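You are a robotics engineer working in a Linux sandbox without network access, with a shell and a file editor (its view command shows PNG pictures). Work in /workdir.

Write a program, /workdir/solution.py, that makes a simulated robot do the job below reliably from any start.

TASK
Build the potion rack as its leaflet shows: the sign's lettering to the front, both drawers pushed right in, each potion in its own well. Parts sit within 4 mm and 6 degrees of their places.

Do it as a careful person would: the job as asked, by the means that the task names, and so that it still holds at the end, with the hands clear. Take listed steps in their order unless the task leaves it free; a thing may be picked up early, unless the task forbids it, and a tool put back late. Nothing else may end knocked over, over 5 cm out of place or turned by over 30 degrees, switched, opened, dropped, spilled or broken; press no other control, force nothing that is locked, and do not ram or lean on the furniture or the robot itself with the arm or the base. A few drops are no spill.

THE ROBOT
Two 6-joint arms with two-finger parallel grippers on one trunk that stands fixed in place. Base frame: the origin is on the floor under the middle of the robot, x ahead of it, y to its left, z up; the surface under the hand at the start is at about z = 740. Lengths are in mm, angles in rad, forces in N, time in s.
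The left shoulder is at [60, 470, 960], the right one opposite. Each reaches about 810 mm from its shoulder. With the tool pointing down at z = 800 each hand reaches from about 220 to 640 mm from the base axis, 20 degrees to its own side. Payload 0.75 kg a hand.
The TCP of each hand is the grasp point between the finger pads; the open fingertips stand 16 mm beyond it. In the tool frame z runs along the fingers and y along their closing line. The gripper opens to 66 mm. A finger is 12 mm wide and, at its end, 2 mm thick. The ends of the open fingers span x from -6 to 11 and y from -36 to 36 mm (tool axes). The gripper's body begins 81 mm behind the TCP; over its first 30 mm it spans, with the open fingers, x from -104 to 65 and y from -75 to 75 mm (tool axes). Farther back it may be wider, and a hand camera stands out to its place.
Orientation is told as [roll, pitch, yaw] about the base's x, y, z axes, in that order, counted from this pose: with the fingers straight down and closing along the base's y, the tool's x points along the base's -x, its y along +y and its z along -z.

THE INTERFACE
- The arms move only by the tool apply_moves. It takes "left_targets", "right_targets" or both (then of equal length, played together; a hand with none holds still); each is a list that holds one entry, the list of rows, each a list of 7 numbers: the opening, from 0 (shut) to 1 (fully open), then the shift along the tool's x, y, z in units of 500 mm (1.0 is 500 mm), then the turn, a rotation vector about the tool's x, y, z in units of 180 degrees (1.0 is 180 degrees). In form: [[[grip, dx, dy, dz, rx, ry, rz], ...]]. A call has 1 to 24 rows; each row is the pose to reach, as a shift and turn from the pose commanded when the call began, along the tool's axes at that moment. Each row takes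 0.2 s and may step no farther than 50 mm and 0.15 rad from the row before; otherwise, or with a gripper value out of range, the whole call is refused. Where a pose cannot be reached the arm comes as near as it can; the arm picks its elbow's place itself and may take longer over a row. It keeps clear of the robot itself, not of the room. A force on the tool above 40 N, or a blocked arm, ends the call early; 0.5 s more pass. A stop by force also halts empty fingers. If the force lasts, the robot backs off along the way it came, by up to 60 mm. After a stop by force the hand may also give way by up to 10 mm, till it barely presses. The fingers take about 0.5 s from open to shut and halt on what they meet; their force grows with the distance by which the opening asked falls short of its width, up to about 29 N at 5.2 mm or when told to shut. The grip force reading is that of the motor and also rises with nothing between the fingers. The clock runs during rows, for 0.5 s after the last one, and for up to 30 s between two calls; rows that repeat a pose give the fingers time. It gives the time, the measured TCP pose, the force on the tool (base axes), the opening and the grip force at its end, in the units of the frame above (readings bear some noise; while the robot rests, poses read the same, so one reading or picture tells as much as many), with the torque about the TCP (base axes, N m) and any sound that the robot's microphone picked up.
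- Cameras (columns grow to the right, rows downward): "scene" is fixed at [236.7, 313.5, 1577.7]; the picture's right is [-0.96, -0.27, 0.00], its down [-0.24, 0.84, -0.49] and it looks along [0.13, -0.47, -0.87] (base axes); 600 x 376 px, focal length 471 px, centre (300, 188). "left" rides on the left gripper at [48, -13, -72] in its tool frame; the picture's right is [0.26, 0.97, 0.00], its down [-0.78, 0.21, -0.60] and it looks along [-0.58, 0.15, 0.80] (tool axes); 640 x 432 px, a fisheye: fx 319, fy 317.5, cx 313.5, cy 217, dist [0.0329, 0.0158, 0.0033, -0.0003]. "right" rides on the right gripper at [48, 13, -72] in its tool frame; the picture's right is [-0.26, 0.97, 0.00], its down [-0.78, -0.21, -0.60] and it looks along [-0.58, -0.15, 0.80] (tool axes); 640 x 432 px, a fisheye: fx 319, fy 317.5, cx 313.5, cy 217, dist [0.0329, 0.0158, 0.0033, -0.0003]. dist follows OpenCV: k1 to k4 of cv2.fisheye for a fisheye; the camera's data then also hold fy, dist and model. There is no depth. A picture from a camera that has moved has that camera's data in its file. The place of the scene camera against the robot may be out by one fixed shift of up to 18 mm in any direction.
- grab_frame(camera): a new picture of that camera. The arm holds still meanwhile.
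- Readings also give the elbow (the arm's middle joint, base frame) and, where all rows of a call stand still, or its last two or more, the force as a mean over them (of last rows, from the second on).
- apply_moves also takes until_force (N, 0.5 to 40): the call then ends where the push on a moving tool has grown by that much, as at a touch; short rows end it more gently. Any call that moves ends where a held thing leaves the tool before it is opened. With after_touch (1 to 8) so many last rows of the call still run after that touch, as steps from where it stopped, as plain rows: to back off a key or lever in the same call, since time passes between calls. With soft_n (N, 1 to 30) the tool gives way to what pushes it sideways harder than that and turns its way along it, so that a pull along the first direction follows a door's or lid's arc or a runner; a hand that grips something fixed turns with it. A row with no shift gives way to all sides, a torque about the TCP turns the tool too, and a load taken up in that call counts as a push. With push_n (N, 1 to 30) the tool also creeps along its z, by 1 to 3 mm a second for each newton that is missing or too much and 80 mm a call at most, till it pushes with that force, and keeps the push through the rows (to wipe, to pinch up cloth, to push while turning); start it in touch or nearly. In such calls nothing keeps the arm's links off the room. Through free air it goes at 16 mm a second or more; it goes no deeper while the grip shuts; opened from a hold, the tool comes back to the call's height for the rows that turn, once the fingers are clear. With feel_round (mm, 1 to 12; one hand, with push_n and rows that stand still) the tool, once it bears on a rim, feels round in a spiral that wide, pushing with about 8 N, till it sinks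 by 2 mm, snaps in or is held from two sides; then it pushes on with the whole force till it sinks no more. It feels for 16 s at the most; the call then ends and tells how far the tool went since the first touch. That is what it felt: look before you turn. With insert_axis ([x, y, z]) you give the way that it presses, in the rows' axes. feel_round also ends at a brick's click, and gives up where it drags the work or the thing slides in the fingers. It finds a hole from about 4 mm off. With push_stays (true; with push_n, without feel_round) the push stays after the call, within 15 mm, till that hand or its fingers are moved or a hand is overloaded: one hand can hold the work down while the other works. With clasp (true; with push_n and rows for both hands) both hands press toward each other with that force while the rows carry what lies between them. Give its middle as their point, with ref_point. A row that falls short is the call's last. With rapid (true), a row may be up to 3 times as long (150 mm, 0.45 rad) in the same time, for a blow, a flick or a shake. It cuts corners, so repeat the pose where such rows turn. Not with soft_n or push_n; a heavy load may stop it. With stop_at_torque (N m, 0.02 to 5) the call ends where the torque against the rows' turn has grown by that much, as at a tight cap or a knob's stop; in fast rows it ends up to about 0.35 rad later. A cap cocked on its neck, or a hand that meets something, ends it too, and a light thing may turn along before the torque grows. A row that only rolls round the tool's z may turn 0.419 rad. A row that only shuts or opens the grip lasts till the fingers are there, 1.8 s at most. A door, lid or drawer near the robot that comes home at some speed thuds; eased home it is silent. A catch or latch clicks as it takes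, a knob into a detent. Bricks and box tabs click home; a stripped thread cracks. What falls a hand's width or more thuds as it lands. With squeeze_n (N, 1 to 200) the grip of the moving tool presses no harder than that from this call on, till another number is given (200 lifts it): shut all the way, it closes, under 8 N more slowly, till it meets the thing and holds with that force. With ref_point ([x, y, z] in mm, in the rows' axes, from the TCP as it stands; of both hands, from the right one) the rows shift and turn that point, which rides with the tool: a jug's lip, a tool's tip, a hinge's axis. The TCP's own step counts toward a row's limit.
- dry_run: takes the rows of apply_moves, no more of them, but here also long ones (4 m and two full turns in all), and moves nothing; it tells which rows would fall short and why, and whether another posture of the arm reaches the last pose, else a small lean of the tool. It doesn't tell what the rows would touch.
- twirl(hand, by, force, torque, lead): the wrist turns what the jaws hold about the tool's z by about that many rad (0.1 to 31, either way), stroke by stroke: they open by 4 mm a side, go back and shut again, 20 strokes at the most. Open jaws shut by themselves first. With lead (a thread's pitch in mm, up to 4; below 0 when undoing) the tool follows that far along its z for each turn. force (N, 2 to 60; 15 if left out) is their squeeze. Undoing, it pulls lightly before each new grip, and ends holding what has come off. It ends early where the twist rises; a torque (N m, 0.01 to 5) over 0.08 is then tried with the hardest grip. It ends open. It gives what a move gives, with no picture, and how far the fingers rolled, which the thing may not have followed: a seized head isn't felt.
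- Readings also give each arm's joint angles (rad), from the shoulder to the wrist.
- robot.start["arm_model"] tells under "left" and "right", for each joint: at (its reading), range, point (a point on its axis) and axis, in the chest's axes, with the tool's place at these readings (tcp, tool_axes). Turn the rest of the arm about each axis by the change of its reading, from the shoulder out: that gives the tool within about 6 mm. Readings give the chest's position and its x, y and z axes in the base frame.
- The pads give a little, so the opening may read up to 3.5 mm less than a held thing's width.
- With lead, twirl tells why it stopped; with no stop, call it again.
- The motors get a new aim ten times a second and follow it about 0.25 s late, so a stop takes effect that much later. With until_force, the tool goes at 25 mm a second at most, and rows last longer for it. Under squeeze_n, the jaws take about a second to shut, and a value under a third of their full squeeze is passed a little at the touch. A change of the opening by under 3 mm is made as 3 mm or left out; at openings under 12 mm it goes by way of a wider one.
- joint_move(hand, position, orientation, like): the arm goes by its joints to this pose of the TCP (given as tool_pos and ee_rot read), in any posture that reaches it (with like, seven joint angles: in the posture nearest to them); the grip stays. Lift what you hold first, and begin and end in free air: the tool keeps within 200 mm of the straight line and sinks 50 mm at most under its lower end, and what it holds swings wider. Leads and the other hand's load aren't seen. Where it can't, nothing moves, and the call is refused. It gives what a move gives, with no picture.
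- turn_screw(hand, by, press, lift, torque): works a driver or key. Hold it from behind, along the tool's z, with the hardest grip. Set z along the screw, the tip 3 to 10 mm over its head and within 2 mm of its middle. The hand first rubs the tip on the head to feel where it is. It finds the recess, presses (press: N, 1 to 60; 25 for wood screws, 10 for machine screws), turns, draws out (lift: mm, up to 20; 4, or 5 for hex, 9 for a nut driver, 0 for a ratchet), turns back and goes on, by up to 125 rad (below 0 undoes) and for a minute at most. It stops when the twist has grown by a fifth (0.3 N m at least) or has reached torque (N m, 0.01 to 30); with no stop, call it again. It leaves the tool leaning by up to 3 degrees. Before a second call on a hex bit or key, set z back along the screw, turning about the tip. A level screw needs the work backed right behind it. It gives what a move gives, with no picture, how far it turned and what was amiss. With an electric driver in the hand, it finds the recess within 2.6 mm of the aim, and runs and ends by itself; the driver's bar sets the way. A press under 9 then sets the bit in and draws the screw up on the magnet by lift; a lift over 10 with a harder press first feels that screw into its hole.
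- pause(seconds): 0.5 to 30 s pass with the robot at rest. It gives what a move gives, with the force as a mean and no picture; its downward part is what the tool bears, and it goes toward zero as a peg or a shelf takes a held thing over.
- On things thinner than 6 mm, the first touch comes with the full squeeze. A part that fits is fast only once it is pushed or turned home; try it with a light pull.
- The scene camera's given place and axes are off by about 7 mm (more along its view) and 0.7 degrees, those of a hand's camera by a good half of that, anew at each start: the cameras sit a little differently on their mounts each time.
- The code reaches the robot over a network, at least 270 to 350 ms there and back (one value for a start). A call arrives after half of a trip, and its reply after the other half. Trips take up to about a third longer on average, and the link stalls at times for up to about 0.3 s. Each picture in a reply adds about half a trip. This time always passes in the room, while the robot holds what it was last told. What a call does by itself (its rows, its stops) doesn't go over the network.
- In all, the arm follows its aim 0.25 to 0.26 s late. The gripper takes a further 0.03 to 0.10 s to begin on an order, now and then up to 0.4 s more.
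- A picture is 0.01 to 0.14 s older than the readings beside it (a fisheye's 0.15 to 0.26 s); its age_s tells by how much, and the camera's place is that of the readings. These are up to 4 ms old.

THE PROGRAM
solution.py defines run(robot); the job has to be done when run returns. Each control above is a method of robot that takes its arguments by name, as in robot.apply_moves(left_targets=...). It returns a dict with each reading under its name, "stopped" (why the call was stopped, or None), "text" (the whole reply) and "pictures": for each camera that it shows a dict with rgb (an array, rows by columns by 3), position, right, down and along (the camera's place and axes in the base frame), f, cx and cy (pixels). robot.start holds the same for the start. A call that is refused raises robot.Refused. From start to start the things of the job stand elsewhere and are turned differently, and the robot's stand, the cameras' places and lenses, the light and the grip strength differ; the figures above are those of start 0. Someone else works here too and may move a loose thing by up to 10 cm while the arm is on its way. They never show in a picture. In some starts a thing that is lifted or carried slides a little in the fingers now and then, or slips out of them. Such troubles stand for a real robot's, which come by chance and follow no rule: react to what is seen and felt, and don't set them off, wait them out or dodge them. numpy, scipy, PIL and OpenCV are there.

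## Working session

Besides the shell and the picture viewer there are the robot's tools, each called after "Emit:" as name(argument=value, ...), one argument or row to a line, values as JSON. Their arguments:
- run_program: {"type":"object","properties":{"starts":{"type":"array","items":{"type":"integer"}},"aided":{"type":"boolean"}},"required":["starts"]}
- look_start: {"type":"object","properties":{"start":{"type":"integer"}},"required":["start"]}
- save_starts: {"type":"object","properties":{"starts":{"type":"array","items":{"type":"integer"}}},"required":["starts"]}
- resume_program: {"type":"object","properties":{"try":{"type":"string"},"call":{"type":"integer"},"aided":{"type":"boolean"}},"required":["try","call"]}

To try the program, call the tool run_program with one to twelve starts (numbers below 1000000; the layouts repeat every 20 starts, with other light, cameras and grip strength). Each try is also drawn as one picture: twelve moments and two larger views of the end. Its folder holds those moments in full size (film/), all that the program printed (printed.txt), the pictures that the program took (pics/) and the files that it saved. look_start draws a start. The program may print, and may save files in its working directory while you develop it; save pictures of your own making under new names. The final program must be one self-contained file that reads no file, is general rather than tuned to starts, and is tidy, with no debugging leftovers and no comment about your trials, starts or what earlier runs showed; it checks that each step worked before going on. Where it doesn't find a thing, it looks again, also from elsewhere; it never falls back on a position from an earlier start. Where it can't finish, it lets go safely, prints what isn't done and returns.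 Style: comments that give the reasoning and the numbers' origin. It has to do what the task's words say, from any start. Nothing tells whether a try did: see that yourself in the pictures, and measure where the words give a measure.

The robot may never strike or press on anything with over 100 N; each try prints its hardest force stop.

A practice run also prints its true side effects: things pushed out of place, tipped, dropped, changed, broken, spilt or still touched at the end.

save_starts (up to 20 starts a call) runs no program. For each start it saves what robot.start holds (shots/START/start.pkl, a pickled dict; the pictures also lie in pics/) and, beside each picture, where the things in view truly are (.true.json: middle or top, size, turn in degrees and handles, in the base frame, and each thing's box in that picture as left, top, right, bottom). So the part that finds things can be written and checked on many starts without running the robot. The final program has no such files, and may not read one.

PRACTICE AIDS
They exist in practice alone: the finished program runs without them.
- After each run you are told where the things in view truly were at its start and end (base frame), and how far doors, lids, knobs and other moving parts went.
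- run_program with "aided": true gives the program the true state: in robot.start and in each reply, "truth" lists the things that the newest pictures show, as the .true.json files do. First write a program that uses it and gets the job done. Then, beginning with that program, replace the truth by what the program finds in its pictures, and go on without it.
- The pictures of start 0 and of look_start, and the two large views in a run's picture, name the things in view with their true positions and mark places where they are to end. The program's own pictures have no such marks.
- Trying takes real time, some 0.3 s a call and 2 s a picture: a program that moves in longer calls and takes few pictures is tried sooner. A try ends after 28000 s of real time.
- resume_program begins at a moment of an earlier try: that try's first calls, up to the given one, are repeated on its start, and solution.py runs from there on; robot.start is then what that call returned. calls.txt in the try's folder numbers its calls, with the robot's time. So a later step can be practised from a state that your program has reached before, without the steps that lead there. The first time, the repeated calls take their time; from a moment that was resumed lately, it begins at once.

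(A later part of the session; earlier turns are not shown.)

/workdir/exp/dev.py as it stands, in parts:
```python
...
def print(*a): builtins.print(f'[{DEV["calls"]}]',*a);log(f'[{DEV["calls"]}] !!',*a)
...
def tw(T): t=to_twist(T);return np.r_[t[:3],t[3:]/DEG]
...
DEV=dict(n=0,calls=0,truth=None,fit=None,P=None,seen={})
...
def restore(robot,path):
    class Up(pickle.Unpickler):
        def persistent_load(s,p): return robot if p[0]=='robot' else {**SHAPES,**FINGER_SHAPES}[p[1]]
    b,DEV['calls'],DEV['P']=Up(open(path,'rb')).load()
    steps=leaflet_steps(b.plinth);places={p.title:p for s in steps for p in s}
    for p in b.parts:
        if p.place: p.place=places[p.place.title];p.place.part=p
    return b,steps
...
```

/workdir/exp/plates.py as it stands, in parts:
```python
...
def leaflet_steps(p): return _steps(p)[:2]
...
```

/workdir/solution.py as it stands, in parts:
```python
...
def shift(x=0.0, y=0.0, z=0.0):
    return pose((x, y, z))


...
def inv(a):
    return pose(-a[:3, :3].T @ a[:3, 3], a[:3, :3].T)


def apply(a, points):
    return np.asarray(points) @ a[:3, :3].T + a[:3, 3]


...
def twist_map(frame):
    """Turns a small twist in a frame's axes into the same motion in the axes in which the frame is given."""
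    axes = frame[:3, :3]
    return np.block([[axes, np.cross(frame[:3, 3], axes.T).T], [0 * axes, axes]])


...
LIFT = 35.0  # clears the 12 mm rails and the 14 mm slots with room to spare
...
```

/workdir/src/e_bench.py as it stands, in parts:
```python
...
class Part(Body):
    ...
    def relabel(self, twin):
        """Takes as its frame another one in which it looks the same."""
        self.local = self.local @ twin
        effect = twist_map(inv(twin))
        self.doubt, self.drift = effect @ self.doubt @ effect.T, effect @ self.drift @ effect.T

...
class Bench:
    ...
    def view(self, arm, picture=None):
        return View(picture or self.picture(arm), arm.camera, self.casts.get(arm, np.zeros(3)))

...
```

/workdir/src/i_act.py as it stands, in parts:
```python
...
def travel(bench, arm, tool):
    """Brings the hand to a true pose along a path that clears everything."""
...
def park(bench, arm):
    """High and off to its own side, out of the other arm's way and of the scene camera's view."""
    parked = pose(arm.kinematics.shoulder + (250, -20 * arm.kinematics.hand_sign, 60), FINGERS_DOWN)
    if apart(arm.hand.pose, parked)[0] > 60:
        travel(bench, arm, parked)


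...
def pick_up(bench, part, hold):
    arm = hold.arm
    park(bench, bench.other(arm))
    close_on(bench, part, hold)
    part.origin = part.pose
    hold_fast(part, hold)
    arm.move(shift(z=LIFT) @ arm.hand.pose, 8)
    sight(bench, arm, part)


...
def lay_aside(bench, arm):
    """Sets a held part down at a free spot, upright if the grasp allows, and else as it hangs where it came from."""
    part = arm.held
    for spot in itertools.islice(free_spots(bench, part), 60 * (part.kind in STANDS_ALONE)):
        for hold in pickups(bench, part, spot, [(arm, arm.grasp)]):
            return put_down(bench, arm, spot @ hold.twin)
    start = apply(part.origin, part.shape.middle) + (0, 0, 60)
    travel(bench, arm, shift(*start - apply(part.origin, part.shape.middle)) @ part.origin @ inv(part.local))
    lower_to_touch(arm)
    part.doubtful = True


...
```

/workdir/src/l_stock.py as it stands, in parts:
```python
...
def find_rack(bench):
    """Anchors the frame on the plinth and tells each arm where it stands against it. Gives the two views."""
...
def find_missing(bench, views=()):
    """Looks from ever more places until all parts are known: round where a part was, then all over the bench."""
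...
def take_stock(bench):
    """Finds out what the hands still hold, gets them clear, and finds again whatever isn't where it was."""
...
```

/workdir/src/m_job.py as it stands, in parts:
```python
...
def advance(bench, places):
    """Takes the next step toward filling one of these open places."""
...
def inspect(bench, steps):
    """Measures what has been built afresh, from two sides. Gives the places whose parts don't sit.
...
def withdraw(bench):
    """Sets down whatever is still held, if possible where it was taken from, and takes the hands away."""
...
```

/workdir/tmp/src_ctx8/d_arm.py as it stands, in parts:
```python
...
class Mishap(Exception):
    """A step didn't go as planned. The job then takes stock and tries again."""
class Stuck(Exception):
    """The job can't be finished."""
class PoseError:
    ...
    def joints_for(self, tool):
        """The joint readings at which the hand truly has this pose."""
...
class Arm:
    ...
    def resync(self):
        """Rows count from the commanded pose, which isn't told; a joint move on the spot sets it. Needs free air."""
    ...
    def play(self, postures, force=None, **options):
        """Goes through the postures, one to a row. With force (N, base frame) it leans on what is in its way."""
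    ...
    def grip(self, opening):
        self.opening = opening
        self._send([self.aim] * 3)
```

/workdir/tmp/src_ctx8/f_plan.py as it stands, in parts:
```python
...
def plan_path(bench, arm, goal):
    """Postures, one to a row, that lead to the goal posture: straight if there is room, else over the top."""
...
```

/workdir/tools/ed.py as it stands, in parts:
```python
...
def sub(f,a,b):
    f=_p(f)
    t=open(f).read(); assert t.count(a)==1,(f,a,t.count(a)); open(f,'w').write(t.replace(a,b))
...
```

```bash
cd /workdir && cat src/l_stock.py; cat tools/build.py
```

```text
from k_seat import *

# ----------------------------------------------------------------------------
# Taking stock: at the start, and after every mishap
# ----------------------------------------------------------------------------

# Points in the plinth's frame and the directions from which to look at them. The first two show the two
# groups of parts, and with the rest the views take in the whole board and the bench beside it.
ROUND = (((0, 200, 30), (0.5, 0, -1)), ((-10, -220, 0), (0.5, 0, -1)), ((-100, -60, 0), (0, 0, -1)),
         ((-10, -220, 0), (0.2, 0.6, -1)), ((60, -120, 0), (0.2, 0.3, -1)), ((-80, -360, 0), (0, 0, -1)),
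         ((-100, 100, 0), (0, 0, -1)), ((0, 200, 30), (0.3, -0.6, -1)), ((60, 120, 0), (0.2, -0.3, -1)), ((-40, 360, 0), (0, 0, -1)))


def go_to_see(bench, arms, target, direction, distance=320):
    """Brings the best placed of these hands to a view of the target. Gives that arm, or None if none can."""
    arms = [arm for arm in arms if not arm.held] or arms
    options = [(*viewpoint(bench, arm, target, direction, distance), arm) for arm in arms]
    _, tool, arm = min(options, key=lambda option: option[0])
    if tool is None:
        return None
    park(bench, bench.other(arm))
    arm.opening = 0 if arm.held else OPENING
    travel(bench, arm, tool)
    return arm


def find_rack(bench):
    """Anchors the frame on the plinth and tells each arm where it stands against it. Gives the two views."""
    views = []
    for arm in bench.arms[::-1]:
        picture, elsewhere = bench.robot.start["pictures"][arm.name], [(0, 0), (-60, -120), (-60, 120), (60, -200), (60, 200)]
        bench.calibrate_camera(arm, picture)
        seen = None if arm.aim_is_exact else see_plinth(arm, bench.view(arm, picture))  # once it has moved, that picture is stale
        while seen is None:
            if not elsewhere:
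                raise Stuck(f"the {arm.name} hand's camera doesn't find the plinth")
            if go_to_see(bench, [arm], apply(bench.plinth.pose, (*elsewhere.pop(0), 0)), (0.4, 0, -1), 360):
                picture = bench.picture(arm)
                seen = see_plinth(arm, bench.view(arm, picture))
        if not views:
            bench.plinth.local = shift(*seen[:2, 3], BOARD_LEVEL) @ turn(EZ, np.arctan2(seen[1, 0], seen[0, 0]) / DEG)
        arm.error.unanchor(bench.plinth.pose[:3, 3])
        arm.error.learn(arm.q, bench.plinth.pose @ inv(seen) @ arm.hand.pose, spread(3, 0.5))
        views.append(bench.look(arm, picture=picture))
    return views


def seek(bench, search, part, tumbled, reach):
    """Tries the part's last pose and the rails, and then the bench within reach (mm) of where it was."""
    area = bench.plinth.pose[:2, 3] + np.array([(-230, -460), (190, 460)])
    likely = [(bench.board.pose @ shift(x, y) @ turn(EZ, yaw + half), 1)
              for name, x, y, yaw, _ in RAILS for half in (0, 180) if name == part.name]
    if part.drift is not None:
        middle = apply(part.pose, part.shape.middle)[:2]
        area = np.clip(middle + [[-reach], [reach]], *area)
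        likely = [(part.pose, 4)] + [(where, lean) for where, lean in likely if within(area, where[:2, 3])]
    elif search.find(part, likely):
        return True
    # A fallen part may lie flat, across a rail or another part, or lean on the rack.
    for rests, lean in [(RESTS[:1], 0)] + [(RESTS, 0), (RESTS, 10), (RESTS, 25)] * tumbled:
        likely += search.suggestions(part.name, area, rests, lean)
    return search.find(part, likely)


def search_in(bench, views):
    return Search(views, bench.board, [body for body in bench.things[1:] if body.parent is None])


def look_closer(bench, part, views):
    """From afar a part can look much the same upside down. So it is sought once more, in close views from two sides."""
    middle = apply(part.pose, part.shape.middle)
    bench.lose(part)
    for side in 1, -1:
        arm = go_to_see(bench, bench.arms, middle, (0.5, 0.9 * side, -1), 210)
        views = views + ([bench.look(arm)] if arm else [])
    if not seek(bench, search_in(bench, views[-4:]), part, True, 35):
        raise Mishap(f"a closer look doesn't bear out the {part.name}")
    bench.regain(part)


def find_missing(bench, views=()):
    """Looks from ever more places until all parts are known: round where a part was, then all over the bench."""
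    views, first_time, sought = list(views), not bench.parts, list(bench.missing)
    sights = [(apply(part.pose, part.shape.middle), direction) for part in bench.missing[:1] if not first_time
              for direction in ((0.3, 0, -1), (0.4, 0.6, -1), (0.4, -0.6, -1))]
    sights += [(apply(bench.plinth.pose, target), direction) for target, direction in ROUND]
    for count, (target, direction) in enumerate(sights, 1):
        arm = go_to_see(bench, bench.arms, target, direction)
        views = views[-4:] + ([bench.look(arm)] if arm else [])
        if arm and count >= 2:
            search = search_in(bench, views)
            for part in list(bench.missing):
                if seek(bench, search, part, not first_time or count > 4, 170 if count <= 3 else 1000):
                    bench.regain(part)
            if not bench.missing:
                for part in sought * (not first_time):
                    look_closer(bench, part, views)
                return
    raise Mishap("can't find the " + " and the ".join(part.name for part in bench.missing))


def get_clear(bench, arm):
    """Draws a hand that is close to things away from them, by whichever way leaves it the most room."""
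    if room_at(bench, arm, arm.q) < 10:
        back, options = -arm.hand.pose[:3, 2], []
        for direction in (EZ, back, unit(EZ + back), -EX) if arm.held else (back, unit(EZ + back), EZ):
            goal = shift(*40 * direction) @ arm.hand.pose
            if arm.kinematics.stretch(arm.kinematics.tool(arm.error.joints_for(goal))) < 602:
                options.append((sum(min(room_at(bench, arm, q), 10) for q in arm.line(goal, 6)) - len(options), goal))
        if options:
            arm.trim[:] = 0
            arm.move(max(options, key=lambda option: option[0])[1], 8)


def find_in_hand(bench, arm):
    """Finds a part that has swung round in the fingers, for which it takes the other hand's view from the side."""
    part, other = arm.held, bench.other(arm)
    if arm.hand.pose[2, 3] < BOARD_LEVEL + 170:  # its far end may still rest on something
        arm.play(np.linspace(arm.q, raised(arm, arm.q, 90), 10)[1:])
    bench.parts.remove(part)
    views = [bench.look(arm)]
    bench.parts.append(part)
    middle, across = apply(arm.hand.pose, PINCH), arm.hand.pose[:3, 1]
    outward = unit(middle - other.kinematics.shoulder)
    options = [viewpoint(bench, other, middle, outward + side * across, distance) for side in (1, -1) for distance in (240, 320, 420)]
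    _, tool = min(options, key=lambda option: option[0])
    if tool is not None:
        other.opening = OPENING
        travel(bench, other, tool)
        bench.parts.remove(part)
        views.append(bench.look(other))
        bench.parts.append(part)
    pinch, before = arm.grasp.tool @ shift(*PINCH), part.local
    part.local = inv(arm.grasp.tool)
    count, share = refit(part, views, bench.bodies, spread((3, 1, 3), (2, 6, 2), pinch), spread((5, 0, 5), (0, 35, 0), pinch), 60)
    park(bench, other)
    part.doubtful &= count < 20 or share < 0.6
    part.attach(arm.hand, inv(before if count < 20 or share < 0.6 else part.local), PINCH)
    if part.doubtful:
        raise Mishap(f"can't make out how the {part.name} sits in the fingers")


def regain_bearings(bench):
    """The board has been pushed, or a hand isn't where it seems. Each arm finds the rack again from above."""
    for arm in bench.arms:
        if go_to_see(bench, [arm], bench.plinth.pose[:3, 3], (0.6, 0, -1), 380):
            arm.error.unanchor(bench.plinth.pose[:3, 3])
            bench.look(arm)


def take_stock(bench):
    """Finds out what the hands still hold, gets them clear, and finds again whatever isn't where it was."""
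    for arm in bench.arms:
        part = arm.held
        if part:
            arm.grip(0)
            if not arm.grasp.fits(arm.width):
                print(f"the {part.name} has slipped out")
                arm.held, part.doubtful = None, True
                for other in bench.parts:
                    if other.parent is None and not other.place:
                        other.lay(other.pose, 2, 2)  # it may have been hit
                part.lay(shift(z=BOARD_LEVEL - apply(part.pose, part.shape.corners)[:, 2].min()) @ part.pose, 5, 5)
        get_clear(bench, arm)
    if bench.astray:
        regain_bearings(bench)
    for arm in bench.arms:
        if part := arm.held:
            bench.look(arm, part)
            if part.support[1] < 0.62:  # seen edge on, a plate that has swung round still matches half of its edges
                find_in_hand(bench, arm)
            has_slid(arm)
    for part in [part for part in bench.parts if part.doubtful and part.parent is None]:
        bench.lose(part)
    if bench.missing:
        find_missing(bench)
import sys,glob,re,os
os.chdir('/workdir')
files=sorted(glob.glob('src/[a-y]_*.py'))
out=''
for f in files:
    t=open(f).read()
    t=re.sub(r'^from [a-y]_\w+ import \*\n+','',t,flags=re.M)
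    out+=('\n\n' if out else '')+t
for name in sys.argv[1:]:
    out+='\n\n'+re.sub(r'^from [a-y]_\w+ import \*\n+','',open(f'exp/{name}.py').read(),flags=re.M)
open('solution.py','w').write(out)
compile(out,'solution.py','exec');print(len(out.splitlines()),'lines')
```

```bash
cd /workdir && ./py - <<'E'
from ed import *
sub('src/i_act.py','''    start = apply(part.origin, part.shape.middle) + (0, 0, 60)
    travel(bench, arm, shift(*start - apply(part.origin, part.shape.middle)) @ part.origin @ inv(part.local))
''','''    travel(bench, arm, shift(z=LIFT) @ part.origin @ inv(part.local))
''')
sub('src/i_act.py','    part.origin = part.pose\n','    part.origin = part.pose @ hold.twin\n')
sub('src/e_bench.py','''        self.local = self.local @ twin
        effect = twist_map(inv(twin))
''','''        self.local, effect = self.local @ twin, twist_map(inv(twin))
        self.origin = None if self.origin is None else self.origin @ twin
''')
sub('src/i_act.py',"High and off to its own side, out of the other arm's way and of the scene camera's view.","High and off to its own side, out of the other arm's way.")
sub('exp/dev.py',"    steps=leaflet_steps(b.plinth);places","    b.astray=getattr(b,'astray',False)\n    steps=leaflet_steps(b.plinth);places")
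E
cat > tools/names.py <<'E'
"""undefined / unused names in solution.py"""
import ast,sys,builtins,symtable,re
src=open(sys.argv[1] if len(sys.argv)>1 else '/workdir/solution.py').read()
top=symtable.symtable(src,'s','exec')
defined={s.get_name() for s in top.get_symbols() if s.is_assigned() or s.is_imported() or s.is_namespace()}
used=set()
def walk(t):
    for s in t.get_symbols():
        if s.is_referenced() and (s.is_global() or t is top):
            used.add(s.get_name())
            if s.get_name() not in defined and not hasattr(builtins,s.get_name()): print('undefined',s.get_name(),'in',t.get_name(),t.get_lineno())
        if t is not top and t.get_type()=='function' and s.is_local() and not s.is_referenced() and s.get_name()[0] not in '_.' :
            def child(t,n): return any((n in c.get_identifiers() and c.lookup(n).is_free()) or child(c,n) for c in t.get_children())
            if not child(t,s.get_name()): print('unused local',s.get_name(),'in',t.get_name(),t.get_lineno())
    for c in t.get_children(): walk(c)
walk(top)
print('unused globals',sorted(defined-used))
tree=ast.parse(src)
loads={n.attr for n in ast.walk(tree) if isinstance(n,ast.Attribute) and isinstance(n.ctx,ast.Load)}
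stores={n.attr for n in ast.walk(tree) if isinstance(n,ast.Attribute) and isinstance(n.ctx,ast.Store)}
meths={f.name for c in ast.walk(tree) if isinstance(c,ast.ClassDef) for f in c.body if isinstance(f,ast.FunctionDef)}
print('unused attrs',sorted((stores|meths)-loads))
print('long lines',[(i+1,len(l)) for i,l in enumerate(src.split('\n')) if len(l)>125])
E
./py tools/build.py && ./py tools/names.py; ./py tools/build.py dev; cat exp/plates.py; cat tmp/sim.py
```

```text
2505 lines
unused local z in box 175
unused local start in __init__ 202
unused local normals in __init__ 202
unused local length in board_solids 341
unused local where in board_solids 341
unused local half in board_solids 341
unused local best in balance 635
unused local doubt in _look 689
unused local blur in _explore 700
unused local but in obstacles 1037
unused local self in calibrate_camera 1059
unused local opening in hand_shape 1163
unused local where in best_holds 1342
unused local self in flaw 1377
unused local arm in flaw 1377
unused local pinch in flaw 1377
unused local centred in meeting 1397
unused local yaws in free_spots 1422
unused local seat_of in direct_route 1444
unused local seat in direct_route 1444
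unused local holds in genexpr 1458
unused local count in genexpr 1458
unused local arm in genexpr 1458
unused local outward in flaw 1545
unused local tilt in plate_ways 1553
unused local height in tread_ways 1563
unused local x in both 1613
unused local y in both 1613
unused local z in both 1613
unused local ways in both 1613
unused local supports in both 1613
unused local camera in viewpoint 1651
unused local slack in __init__ 1830
unused local ground in __init__ 1877
unused local zone in genexpr 1978
unused local corner in push_drawer 2127
unused local target in go_to_see 2167
unused local direction in go_to_see 2167
unused local distance in go_to_see 2167
unused local across in find_in_hand 2268
unused local outward in find_in_hand 2268
unused local passing in in_the_way 2393
unused globals ['potion_solids', 'run']
unused attrs ['force']
long lines [(363, 129), (466, 126), (906, 126), (977, 129), (1120, 130), (1193, 136), (1317, 141), (1319, 128), (1417, 134), (1446, 133), (1477, 127), (1488, 142), (1572, 135), (1577, 130), (1587, 126), (1654, 126), (1806, 133), (1834, 127), (1900, 127), (2024, 127), (2113, 131), (2137, 127), (2164, 133), (2184, 126), (2186, 130), (2278, 134), (2288, 130), (2469, 126)]
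2658 lines
_steps=leaflet_steps
def leaflet_steps(p): return _steps(p)[:2]
def inspect(b,places): return []
_srun=Seating.run
REP=collections.Counter()
def srun(self):
    ok=_srun(self);REP[self.place.title]+=1
    builtins.print(self.place.title,'OK' if ok else 'FAIL',end='; ')
    if ok and REP[self.place.title]<3:
        self.back_out();return False
    return ok
Seating.run=srun
"""Whole job with perfect kinematics and no pictures: tests the planners."""
import sys,re,glob
src=''.join(re.sub(r'^from [a-y]_\w+ import \*\n+','',open(f).read(),flags=re.M)+'\n' for f in sorted(glob.glob('/workdir/src/[a-y]_*.py')))
exec(compile(src,'sol','exec'))
import pickle,json,time
np.set_printoptions(precision=1,suppress=True,linewidth=200)
KIND={'stepped side':'side','drawer divider':'divider','bottle tread':'tread','herb drawer':'drawer','potions sign':'sign'}
def truthpose(t): return shift(t['centre'][0],t['centre'][1],t['foot_top_z'][0])@turn(EZ,t['yaw']+90)
def tw(T): t=to_twist(T);return np.r_[t[:3],t[3:]/DEG]
class Fake:
    def __init__(s,st): s.start=pickle.load(open(f'/workdir/shots/{st}/start.pkl','rb'))
def truth(st):
    th={}
    for c in ['scene','left','right']:
        for t in json.load(open(f'/workdir/shots/{st}/pics/000_{c}.true.json'))['things']: th[(t['name'],tuple(t['centre']))]=t
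    return list(th.values())
def setup(st):
    b=Bench(Fake(st));parts=[]
    for t in truth(st):
        n=KIND.get(t['name'],t['name'])
        if n=='potion rack plinth': b.plinth.local=truthpose(t)
        elif n in SHAPES: p=Part(n);p.lay(truthpose(t),.3,.3);parts.append(p)
    if not any(p.name=='divider' for p in parts): p=Part('divider');p.lay(b.plinth.pose@shift(60,148,0),.5,.5);parts.append(p)
    b.parts=parts;b.missing=[];return b
OUT=[]
sits_from_two_sides=lambda b,p,pl:True
def _play(self,postures,force=None,**k):
    self.q=np.array(postures[-1]);self.read=self.kinematics.tool(self.q);self.hand.local=self.error.true_pose(self.q)
    if not self.held: self.width=self.opening;self.set_fingers(self.width)
Arm.play=_play;Arm.resync=lambda s:None
def _grip(self,o):
    self.opening=o;self.width=o if o else max(getattr(self,'want',1)-1,0);self.set_fingers(self.width)
Arm.grip=_grip
_close=close_on
def close_on(b,p,h): h.arm.want=h.grasp.width;return _close(b,p,h)
def _look(self,arm,part=None,picture=None):
    if part:
        v=self.view(arm,self.robot.start['pictures'][arm.name]);e=Edges(v,self.bodies,self.things);w=np.minimum(e.contrast/4,1)**2
        n=w[e.owner==self.bodies.index(part)].sum();m=w[np.isin(e.owner,[self.bodies.index(x) for x in self.landmarks])].sum()
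        part.seen=n>=10;OUT.append(f'{n:.0f}/{m:.0f}')
Bench.look=_look
def _run(self):
    self.land=None
    for d in (self.way.before(20),self.way.entry,self.way.end):
        self.arm.play([self.arm.error.joints_for(self.tool(d))]);self.bench.look(self.arm,self.part)
    return True
Seating.run=_run
def desc(h,where=None):
    g=h.grasp;s=f"{h.arm.name[0].upper()} {h.flaw:.1f} p{g.pinch.round()}"
    if where is not None:
        T=where@h.twin@g.tool;s+=f" z{(T[:3,2]*10).round()} c{(T[:3,0]*10).round()} s{h.arm.kinematics.stretch(T):.0f}"
    return re.sub(' +',' ',s.replace('. ',' ').replace('.]',']').replace('-0 ','0 ').replace('[ ','['))
def announce(name,fn):
    old=globals()[name]
    def new(*a,**k):
        OUT.append(fn(*a,**k));return old(*a,**k)
    globals()[name]=new
announce('pick_up',lambda b,p,h:f'PICK {desc(h,p.pose)}')
announce('seat',lambda b,p,h,pl:f'SEAT {desc(h,pl.pose)}')
announce('hand_over',lambda b,p,g,t,m:f'HANDOVER {desc(t,m)}')
announce('put_down',lambda b,a,s:f'PUT {tw(inv(b.plinth.pose)@s)[[0,1,5]]}')
announce('push_drawer',lambda b,d,pl:'PUSH')
def simulate(b,verbose=True):
    import os
    steps=leaflet_steps(b.plinth);res=[]
    for step in steps[:int(os.environ.get("N",9))]:
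        for _ in step:
            t=time.time();OUT.clear();before=[p for p in step if not p.part]
            for k in range(8):
                try: advance(b,[p for p in step if not p.part])
                except Mishap as e: OUT.append(f'!!MISHAP {e}');[get_clear(b,a) for a in b.arms]
                except Stuck as e: OUT.append(f'!!STUCK {e}');break
                if any(p.part for p in before): break
            done=[p for p in before if p.part]
            if not done:
                pl=before[0];p=next((a.held for a in b.arms if a.held),None) or next(p for p in b.parts if p.name==pl.name and not p.place)
                for a in b.arms: a.held=None
                p.lay(pl.pose,.3,.3);settle_in(p,pl);done=[pl];OUT.append('!!FORCED')
            print(f'{done[0].title:13s} {time.time()-t:3.0f}s',*OUT,flush=True)
if __name__=='__main__':
    for st in map(int,sys.argv[1:]):
        b=setup(st);print('--- start',st,b.plinth.pose[:2,3],len(b.parts));simulate(b)
```

Emit:
run_program(
  starts=[200,207,210,208],
  aided=true,
)

```text
start 200: the program ran to its end; ended at 987 s after 519 calls; force stops 0; side effects: none; picture: runs/030_start200/film.png
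truly, at the start (base frame, mm): stepped side middle [518.0, 126.0, 831.0], turned 0.0 degrees; bottle tread middle [378.0, 95.0, 756.0], turned -90.0 degrees; herb drawer middle [422.0, -301.0, 766.0], turned -80.0 degrees; stepped side middle [458.0, 114.0, 831.0], turned -180.0 degrees; bottle tread middle [277.0, 18.0, 756.0], turned -89.0 degrees; herb drawer middle [422.0, -398.0, 766.0], turned -105.0 degrees; drawer divider middle [488.0, 18.0, 773.0], turned -90.0 degrees; potions sign middle [521.0, -352.0, 769.0], turned -90.0 degrees; red potion middle [328.0, -377.0, 774.0], turned -90.0 degrees; yellow potion middle [320.0, -258.0, 774.0], turned 61.0 degrees; blue potion middle [299.0, -449.0, 774.0], turned -69.0 degrees; green potion middle [289.0, -310.0, 774.0], turned -13.0 degrees; potion rack plinth middle [428.0, -130.0, 764.0], turned -90.0 degrees; potion rack board middle [403.0, -130.0, 750.0], turned -90.0 degrees; potion rack leaflet middle [720.0, -145.0, 873.0], turned -96.0 degrees; tea towel middle [548.0, -603.0, 760.0], its own corners [[542.0, -735.0, 741.0], [608.0, -621.0, 742.0], [491.0, -498.0, 741.0], [521.0, -687.0, 759.0]], 23% lying open
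truly, at the end (base frame, mm): stepped side middle [434.0, -64.0, 837.0], turned -90.0 degrees; bottle tread middle [443.0, -130.0, 854.0], turned -90.0 degrees; herb drawer middle [408.0, -98.0, 786.0], turned -90.0 degrees; stepped side middle [434.0, -196.0, 837.0], turned -90.0 degrees; bottle tread middle [399.0, -130.0, 812.0], turned -90.0 degrees; herb drawer middle [408.0, -163.0, 786.0], turned -90.0 degrees; drawer divider middle [416.0, -130.0, 780.0], turned -90.0 degrees; potions sign middle [478.0, -130.0, 919.0], turned -90.0 degrees; red potion middle [399.0, -103.0, 835.0], turned 78.0 degrees; yellow potion middle [399.0, -159.0, 835.0], turned 128.0 degrees; blue potion middle [443.0, -102.0, 877.0], turned 125.0 degrees; green potion middle [444.0, -158.0, 877.0], turned 115.0 degrees; tea towel middle [548.0, -603.0, 760.0], its own corners [[542.0, -735.0, 741.0], [608.0, -621.0, 742.0], [491.0, -498.0, 741.0], [521.0, -687.0, 759.0]], 23% lying open
[519] the rack is built
[519] real 579 s

start 207: the program ran to its end; ended at 1134 s after 551 calls; force stops 0; side effects: none; picture: runs/030_start207/film.png
truly, at the start (base frame, mm): stepped side middle [518.0, 276.0, 831.0], turned 0.0 degrees; bottle tread middle [378.0, 245.0, 756.0], turned -90.0 degrees; herb drawer middle [422.0, -151.0, 766.0], turned -80.0 degrees; stepped side middle [458.0, 264.0, 831.0], turned -180.0 degrees; bottle tread middle [300.0, 245.0, 756.0], turned -90.0 degrees; herb drawer middle [422.0, -248.0, 766.0], turned -105.0 degrees; drawer divider middle [488.0, 168.0, 773.0], turned -90.0 degrees; potions sign middle [521.0, -202.0, 769.0], turned -90.0 degrees; red potion middle [328.0, -227.0, 774.0], turned -90.0 degrees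; yellow potion middle [328.0, -115.0, 774.0], turned -90.0 degrees; blue potion middle [303.0, -283.0, 774.0], turned -90.0 degrees; green potion middle [303.0, -171.0, 774.0], turned -90.0 degrees; potion rack plinth middle [428.0, 20.0, 764.0], turned -90.0 degrees; potion rack board middle [403.0, 20.0, 750.0], turned -90.0 degrees; potion rack leaflet middle [687.0, -77.0, 873.0], turned -84.0 degrees
truly, at the end (base frame, mm): stepped side middle [435.0, -46.0, 837.0], turned -90.0 degrees; bottle tread middle [400.0, 21.0, 812.0], turned -90.0 degrees; herb drawer middle [409.0, 54.0, 786.0], turned -90.0 degrees; stepped side middle [435.0, 86.0, 837.0], turned -90.0 degrees; bottle tread middle [444.0, 20.0, 854.0], turned 90.0 degrees; herb drawer middle [409.0, -12.0, 786.0], turned -90.0 degrees; drawer divider middle [416.0, 21.0, 780.0], turned -90.0 degrees; potions sign middle [478.0, 20.0, 919.0], turned -90.0 degrees; red potion middle [400.0, 49.0, 835.0], turned 165.0 degrees; yellow potion middle [400.0, -7.0, 835.0], turned -27.0 degrees; blue potion middle [443.0, 48.0, 877.0], turned 164.0 degrees; green potion middle [443.0, -8.0, 877.0], turned -176.0 degrees; tea towel middle [548.0, -453.0, 760.0], its own corners [[541.0, -585.0, 741.0], [608.0, -471.0, 742.0], [491.0, -348.0, 741.0], [521.0, -537.0, 759.0]], 23% lying open
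[114]     seating divider -> False [  2.7  -1.4  28.7   3.4 -12.3  -0.6]
[192] the left arm stopped short: stopped in row 8 (left hand): the held thing left the tool; the commanded pose is now the measured one
[193] the tread has slipped out
[213] the left arm stopped short: stopped in row 7 (left hand): the held thing left the tool; the commanded pose is now the measured one
[214] the tread has slipped out
[551] the rack is built
[551] real 672 s

start 210: the program ran to its end; ended at 1049 s after 571 calls; force stops 0; side effects: none; picture: runs/030_start210/film.png
truly, at the start (base frame, mm): stepped side middle [568.0, 176.0, 831.0], turned 0.0 degrees; bottle tread middle [432.0, 170.0, 756.0], turned 83.0 degrees; herb drawer middle [472.0, -251.0, 766.0], turned -80.0 degrees; stepped side middle [508.0, 164.0, 831.0], turned -180.0 degrees; bottle tread middle [318.0, 74.0, 756.0], turned 88.0 degrees; herb drawer middle [472.0, -348.0, 766.0], turned -105.0 degrees; drawer divider middle [538.0, 68.0, 773.0], turned -90.0 degrees; potions sign middle [571.0, -302.0, 769.0], turned -90.0 degrees; red potion middle [391.0, -321.0, 774.0], turned 156.0 degrees; yellow potion middle [378.0, -215.0, 774.0], turned -90.0 degrees; blue potion middle [367.0, -390.0, 774.0], turned -157.0 degrees; green potion middle [353.0, -271.0, 774.0], turned -90.0 degrees; potion rack plinth middle [478.0, -80.0, 764.0], turned -90.0 degrees; potion rack board middle [453.0, -80.0, 750.0], turned -90.0 degrees
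truly, at the end (base frame, mm): stepped side middle [482.0, -146.0, 837.0], turned -90.0 degrees; bottle tread middle [491.0, -80.0, 854.0], turned 90.0 degrees; herb drawer middle [456.0, -48.0, 786.0], turned -90.0 degrees; stepped side middle [482.0, -14.0, 837.0], turned -90.0 degrees; bottle tread middle [448.0, -80.0, 812.0], turned 90.0 degrees; herb drawer middle [456.0, -113.0, 786.0], turned -90.0 degrees; drawer divider middle [464.0, -80.0, 780.0], turned 90.0 degrees; potions sign middle [526.0, -80.0, 919.0], turned -90.0 degrees; red potion middle [448.0, -52.0, 835.0], turned -38.0 degrees; yellow potion middle [448.0, -109.0, 835.0], turned -5.0 degrees; blue potion middle [491.0, -53.0, 877.0], turned 79.0 degrees; green potion middle [491.0, -109.0, 877.0], turned 147.0 degrees; tea towel middle [598.0, -553.0, 760.0], its own corners [[591.0, -686.0, 741.0], [657.0, -571.0, 742.0], [541.0, -448.0, 741.0], [570.0, -638.0, 759.0]], 23% lying open
[149] the divider has slid in the fingers
[571] the rack is built
[571] real 597 s

start 208: the program ran to its end; ended at 1228 s after 650 calls; force stops 0; side effects: none; picture: runs/030_start208/film.png
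truly, at the start (base frame, mm): stepped side middle [568.0, 126.0, 831.0], turned 0.0 degrees; bottle tread middle [428.0, 95.0, 756.0], turned -90.0 degrees; herb drawer middle [472.0, -301.0, 766.0], turned -80.0 degrees; stepped side middle [508.0, 114.0, 831.0], turned -180.0 degrees; bottle tread middle [317.0, 101.0, 756.0], turned -98.0 degrees; herb drawer middle [472.0, -398.0, 766.0], turned -105.0 degrees; drawer divider middle [538.0, 18.0, 773.0], turned -90.0 degrees; potions sign middle [571.0, -352.0, 769.0], turned -90.0 degrees; red potion middle [378.0, -377.0, 774.0], turned -90.0 degrees; yellow potion middle [397.0, -289.0, 774.0], turned 88.0 degrees; blue potion middle [353.0, -433.0, 774.0], turned -90.0 degrees; green potion middle [353.0, -321.0, 774.0], turned -90.0 degrees; potion rack plinth middle [478.0, -130.0, 764.0], turned -90.0 degrees; potion rack board middle [453.0, -130.0, 750.0], turned -90.0 degrees; potion rack leaflet middle [781.0, -122.0, 873.0], turned -89.0 degrees
truly, at the end (base frame, mm): stepped side middle [483.0, -64.0, 837.0], turned -90.0 degrees; bottle tread middle [492.0, -130.0, 854.0], turned -90.0 degrees; herb drawer middle [458.0, -163.0, 786.0], turned -90.0 degrees; stepped side middle [484.0, -196.0, 837.0], turned -90.0 degrees; bottle tread middle [448.0, -130.0, 812.0], turned 90.0 degrees; herb drawer middle [457.0, -97.0, 786.0], turned -90.0 degrees; drawer divider middle [465.0, -130.0, 780.0], turned 90.0 degrees; potions sign middle [527.0, -129.0, 919.0], turned -90.0 degrees; red potion middle [448.0, -102.0, 835.0], turned 84.0 degrees; yellow potion middle [449.0, -158.0, 835.0], turned -87.0 degrees; blue potion middle [492.0, -102.0, 877.0], turned 146.0 degrees; green potion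 middle [492.0, -158.0, 877.0], turned 156.0 degrees; tea towel middle [598.0, -603.0, 760.0], its own corners [[591.0, -736.0, 741.0], [657.0, -621.0, 742.0], [541.0, -498.0, 741.0], [570.0, -688.0, 759.0]], 23% lying open
[222]     seating lower tread -> False [-1.6 -2.  29.3 -5.4 -2.  -0.7]
[224] the tread has slid in the fingers
[363] the sign has slid in the fingers
[650] the rack is built
[650] real 720 s
```

```bash
cd /workdir && for r in runs/029_start20[0-9] runs/029_start21* runs/030_start207; do grep -B4 -A3 "left the tool" $r/log.txt | grep -v checkpoint | cut -c1-170 | head -12; echo "-- $r"; done 2>/dev/null | head -90
```

```text
   look559 r marks=35,0.94 hand[ 0.1  0.7  1.  -0.  -0.  -0.2] red potion=71,0.90 at[-100.4 -247.8    0.1    0.    -0.3  -76.7] err[ 0.5 -0.7  0.1]
   look561 r marks=30,1.00 hand[-0.   0.4  0.6  0.1 -0.1 -0.1] red potion=71,0.86 at[-100.4 -247.6    0.2    0.    -0.2  -76.7] err[ 0.6 -0.6  0.2]
   look565 r marks=48,0.96 hand[-0.1 -0.1 -0.2 -0.  -0.1  0. ] red potion=58,0.87 w=20.7 slid[0.3 0.3] at[-101.5 -248.    32.9   -0.2    0.5   13.6] err[ 0.7 -0.9 -0.1]
[565] seat red potion R 2.2 p[ 0 0 21] z[ 5 -0 -9] cam[ 9 -0 5] str437 pivot[7.8 7.8 0. ] entry[-1.6 -1.6  7.  -4.9  4.9  0. ]
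   STOPPED 566 stopped in row 22 (right hand): the held thing left the tool; the commanded pose is now the measured one
   SOUND 566 heard: thud
[566] !! the right arm stopped short: stopped in row 22 (right hand): the held thing left the tool; the commanded pose is now the measured one
[567] !! the red potion has slipped out
[567] find_missing ['red potion']
-- runs/029_start200
-- runs/029_start201
-- runs/029_start202
   look192 l marks=18,0.83 hand[-0.4 -0.9 -0.5 -0.1 -0.4  0. ] tread=89,0.97 at[-173.3  141.2    0.2   -0.3    0.2 -173.7] err[-1.3  0.1  0.2]
   look194 l marks=18,0.72 hand[-0.1  0.   0.1 -0.2 -0.  -0. ] tread=91,0.90 at[-173.2  141.1    0.2   -0.1    0.2 -173.8] err[-1.2  0.1  0.2]
   look198 l marks=3,1.00 hand[-0.1 -0.  -0.1 -0.  -0.   0. ] tread=94,0.91 w=41.4 slid[1.3 1.5] at[-172.4  143.3   31.4    0.2   -1.2    6.2] err[-1.6  0.2 -0.6]
[198] seat upper tread L 2.0 p[ 0 10 9] z[ 0 -4 -9] cam[-0 9 -4] str580 pivot[0. 0. 0.] entry[-2.   1.3 12.6  0.  -7.   0. ]
   STOPPED 199 stopped in row 7 (left hand): the held thing left the tool; the commanded pose is now the measured one
   SOUND 199 heard: thud
[199] !! the left arm stopped short: stopped in row 7 (left hand): the held thing left the tool; the commanded pose is now the measured one
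[200] !! the tread has slipped out
[200] find_missing ['tread']
-- runs/029_start203
   look140 l marks=17,1.00 hand[ 0.   0.6 -1.1 -0.2 -0.1  0.4] tread=80,0.84 at[-154.1  193.3    0.3   -0.3   -0.  -161.5] err[-1.1  0.3  0.3]
   look142 l marks=13,1.00 hand[ 0.1  0.2  0.2 -0.   0.1  0. ] tread=82,0.84 at[-154.1  193.3    0.3   -0.2    0.1 -161.5] err[-1.1  0.3  0.3]
   look146 l marks=6,1.00 hand[ 0.  -0.  -0.2  0.  -0.  -0. ] tread=90,0.93 w=41.4 slid[1.  0.3] at[-154.6  194.2   33.1    0.     0.4   18.7] err[-1.6  0.3  0.1]
[146] seat lower tread L 1.5 p[ 0 20 9] z[ 0 -4 -9] cam[-0 9 -4] str562 pivot[0. 0. 0.] entry[-2.   1.3 12.6  0.  -7.   0. ]
   STOPPED 147 stopped in row 5 (left hand): the held thing left the tool; the commanded pose is now the measured one
[147] !! the left arm stopped short: stopped in row 5 (left hand): the held thing left the tool; the commanded pose is now the measured one
[148] !! the tread has slipped out
[148] find_missing ['tread']
-- runs/029_start205
[151] pick_up tread L 1.9 p[-15 28 13] z[-0 -3 -9] cam[ 1 9 -3] str452
   look153 l marks=232,0.98 hand[-0.6  1.3 -0.5 -0.1  0.1 -0.1] tread=92,1.00 at[-49.7 225.2   0.2  -0.    0.    0. ] err[-0.7  1.2  0.2]
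   look157 l marks=158,0.99 hand[-0.1  0.2  0.3  0.1  0.   0. ] tread=88,0.97 at[-49.7 225.2   0.2  -0.1   0.   -0. ] err[-0.7  1.3  0.2]
   STOPPED 162 stopped in row 6 (left hand): the held thing left the tool; the commanded pose is now the measured one
[162] !! the left arm stopped short: stopped in row 6 (left hand): the held thing left the tool; the commanded pose is now the measured one
[163] !! the tread has slipped out
[163] find_missing ['tread']
-- runs/029_start206
   look94 l marks=132,0.95 hand[-0.1 -1.8  0.3 -0.2  0.   0. ] divider=50,1.00 at[ 60.8 147.9  -0.2  -0.1   0.1   0.2] err[-0.1  0.9  0.3]
   look96 l marks=78,0.99 hand[ 0.2 -0.5 -0.1  0.1  0.1  0. ] divider=50,1.00 at[ 60.9 147.8  -0.2   0.    0.1   0.2] err[-0.   0.8  0.3]
   look100 l marks=64,1.00 hand[-0.2  0.7 -0.  -0.1 -0.1 -0. ] divider=35,0.97 w=6.8 slid[0.4 0.9] at[ 60.9 149.9  34.   -0.1  -0.8   0.4] err[ 0.5 -0.1  0.5]
[100] seat divider L 3.1 p[-24  0 34] z[ 7 0 -7] cam[-7 -0 -7] str510 pivot[-22.   0.   0.] entry[  4.    1.8  14.    3.  -12.5   0. ]
   STOPPED 101 stopped in row 8 (left hand): the held thing left the tool; the commanded pose is now the measured one
   SOUND 101 heard: thud
[101] !! the left arm stopped short: stopped in row 8 (left hand): the held thing left the tool; the commanded pose is now the measured one
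[102] !! the divider has slipped out
[102] find_missing ['divider']
-- runs/029_start207
-- runs/029_start209
-- runs/029_start210
   look241 r marks=42,0.81 hand[-0.9 -2.8  2.4  0.   0.3 -0.2] drawer=122,0.80 at[ -17.4 -290.8   -1.5   -0.2   -0.3  127.3] err[-0.5 -2.9 -1.5]
   look243 r marks=34,0.79 hand[ 0.5  0.8  0.3 -0.1 -0.1 -0.1] drawer=133,0.88 at[ -17.7 -290.6   -1.2    0.4   -0.2  127.1] err[-0.7 -2.7 -1.2]
   look248 r marks=30,1.00 hand[ 0.2  0.5 -0.9  0.   0.1 -0.1] drawer=145,0.93 w=55.8 slid[1.1 0.3] at[ -19.  -290.    32.2    0.7   -0.   127.4] err[ 0.1 -2.1  0.2]
[248] seat left drawer R 1.2 p[-19  0 21] z[ 3  0 -10] cam[10 0 3] str557 pivot[42.5 28.5  0. ] entry[-68.   -2.2   2.5   0.    0.   -6. ]
   STOPPED 249 stopped in row 6 (right hand): the held thing left the tool; the commanded pose is now the measured one
[249] !! the right arm stopped short: stopped in row 6 (right hand): the held thing left the tool; the commanded pose is now the measured one
[250] !! the drawer has slipped out
[250] find_missing ['drawer']
-- runs/029_start217
   look182 l marks=36,0.97 hand[-0.7  0.5 -0.7 -0.3 -0.1  0.3] tread=62,1.00 at[-128.1  225.1    0.4    0.    -0.1  179.7] err[-1.1  0.   0.4]
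   look184 l marks=28,1.00 hand[ 0.5 -0.6 -0.3 -0.1 -0.   0. ] tread=78,0.85 at[-128.3  225.3    0.4   -0.2   -0.1  179.7] err[-1.4  0.3  0.4]
   look191 l marks=18,0.94 hand[-0.   0.1 -0.1 -0.   0.   0. ] tread=87,0.80 w=41.2 slid[0.6 0.2] at[-127.3  225.2   35.    -0.9    0.1  180. ] err[-1.3  0.2  0. ]
[191] seat upper tread L 0.4 p[0 0 9] z[ 0 -3 -10] cam[-0 10 -3] str585 pivot[0. 0. 0.] entry[-2.   1.3 12.6  0.  -7.   0. ]
   STOPPED 192 stopped in row 8 (left hand): the held thing left the tool; the commanded pose is now the measured one
   SOUND 192 heard: thud
[192] !! the left arm stopped short: stopped in row 8 (left hand): the held thing left the tool; the commanded pose is now the measured one
[193] !! the tread has slipped out
[193] find_missing ['tread']
--
   look205 l marks=38,1.00 hand[-0.5  0.2 -0.8 -0.2  0.   0.1] tread=65,1.00 at[-123.8  224.7    0.7   -0.1    0.1   -4.5] err[-0.8  0.7  0.7]
   look208 l marks=28,1.00 hand[ 0.3 -0.2  0.  -0.2  0.1  0.1] tread=77,0.85 at[-123.8  224.8    0.6   -0.1   -0.1   -4.4] err[-0.8  0.8  0.6]
-- runs/030_start207
```

```bash
cd /workdir && sed -n 1,12p runs/030_start207/calls.txt | cut -c1-200; sed -n 188,196p runs/030_start207/calls.txt | cut -c1-260
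```

```text
1 2.4 s joint_move
2 8.0 s apply_moves
3 9.1 s joint_move
4 11.9 s apply_moves
5 12.3 s grab_frame
6 17.8 s apply_moves
7 22.6 s apply_moves
8 23.0 s grab_frame
9 50.1 s apply_moves
10 55.3 s apply_moves
11 55.7 s grab_frame
12 57.8 s apply_moves
188 375.5 s apply_moves
189 377.2 s apply_moves
190 379.3 s apply_moves
191 379.7 s grab_frame
192 383.1 s apply_moves
193 384.7 s apply_moves
194 385.9 s joint_move
195 390.6 s apply_moves
196 391.1 s grab_frame
```

```bash
cd /workdir && cat > exp/drop.py <<'E'
DROPS=collections.Counter({'side':2,'divider':1})
NSTEPS=2
_travel=travel
def travel(b,arm,tool):
    part=arm.held
    if 'rng' not in DEV: DEV['rng']=np.random.default_rng(int(abs(sum(b.robot.start['left_tool_pos'])*1000))+SEED)
    if part and DROPS[part.name]>0 and not getattr(part,'dropped',0):
        part.dropped=1;DROPS[part.name]-=1
        arm.resync();path=plan_path(b,arm,arm.error.joints_for(tool))
        if path is not None:
            k=min(int(DEV['rng'].choice([4,5,6,7,8,9,12,16,22])),len(path));arm.trim[:]=0
            arm.play(path[:k]);print('DROP',part.name,'row',k,'of',len(path),'at',tw(inv(b.plinth.pose)@part.pose))
            arm.grip(min(arm.grasp.width+14,66));arm.aim_is_exact=arm.aim_is_exact
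            raise Mishap('dropped')
    return _travel(b,arm,tool)
SEED=0
_find_rack=find_rack
def build(bench,steps):
    find_missing(bench,find_rack(bench))
    for step in steps[:NSTEPS]:
        turns=0
        while places:=[p for p in step if not p.part]:
            turns+=1
            try:
                if turns>12*len(step): raise Stuck('too many')
                take_stock(bench);advance(bench,places)
            except Mishap as e:
                print(e)
                if "can't find" in str(e): turns+=5
            except Stuck as e:
                print('SKIP',places[0].title,e);withdraw(bench);bench.missing.clear();break
    inspect(bench,steps)
E
./py tools/build.py dev drop
```

```text
2692 lines
```

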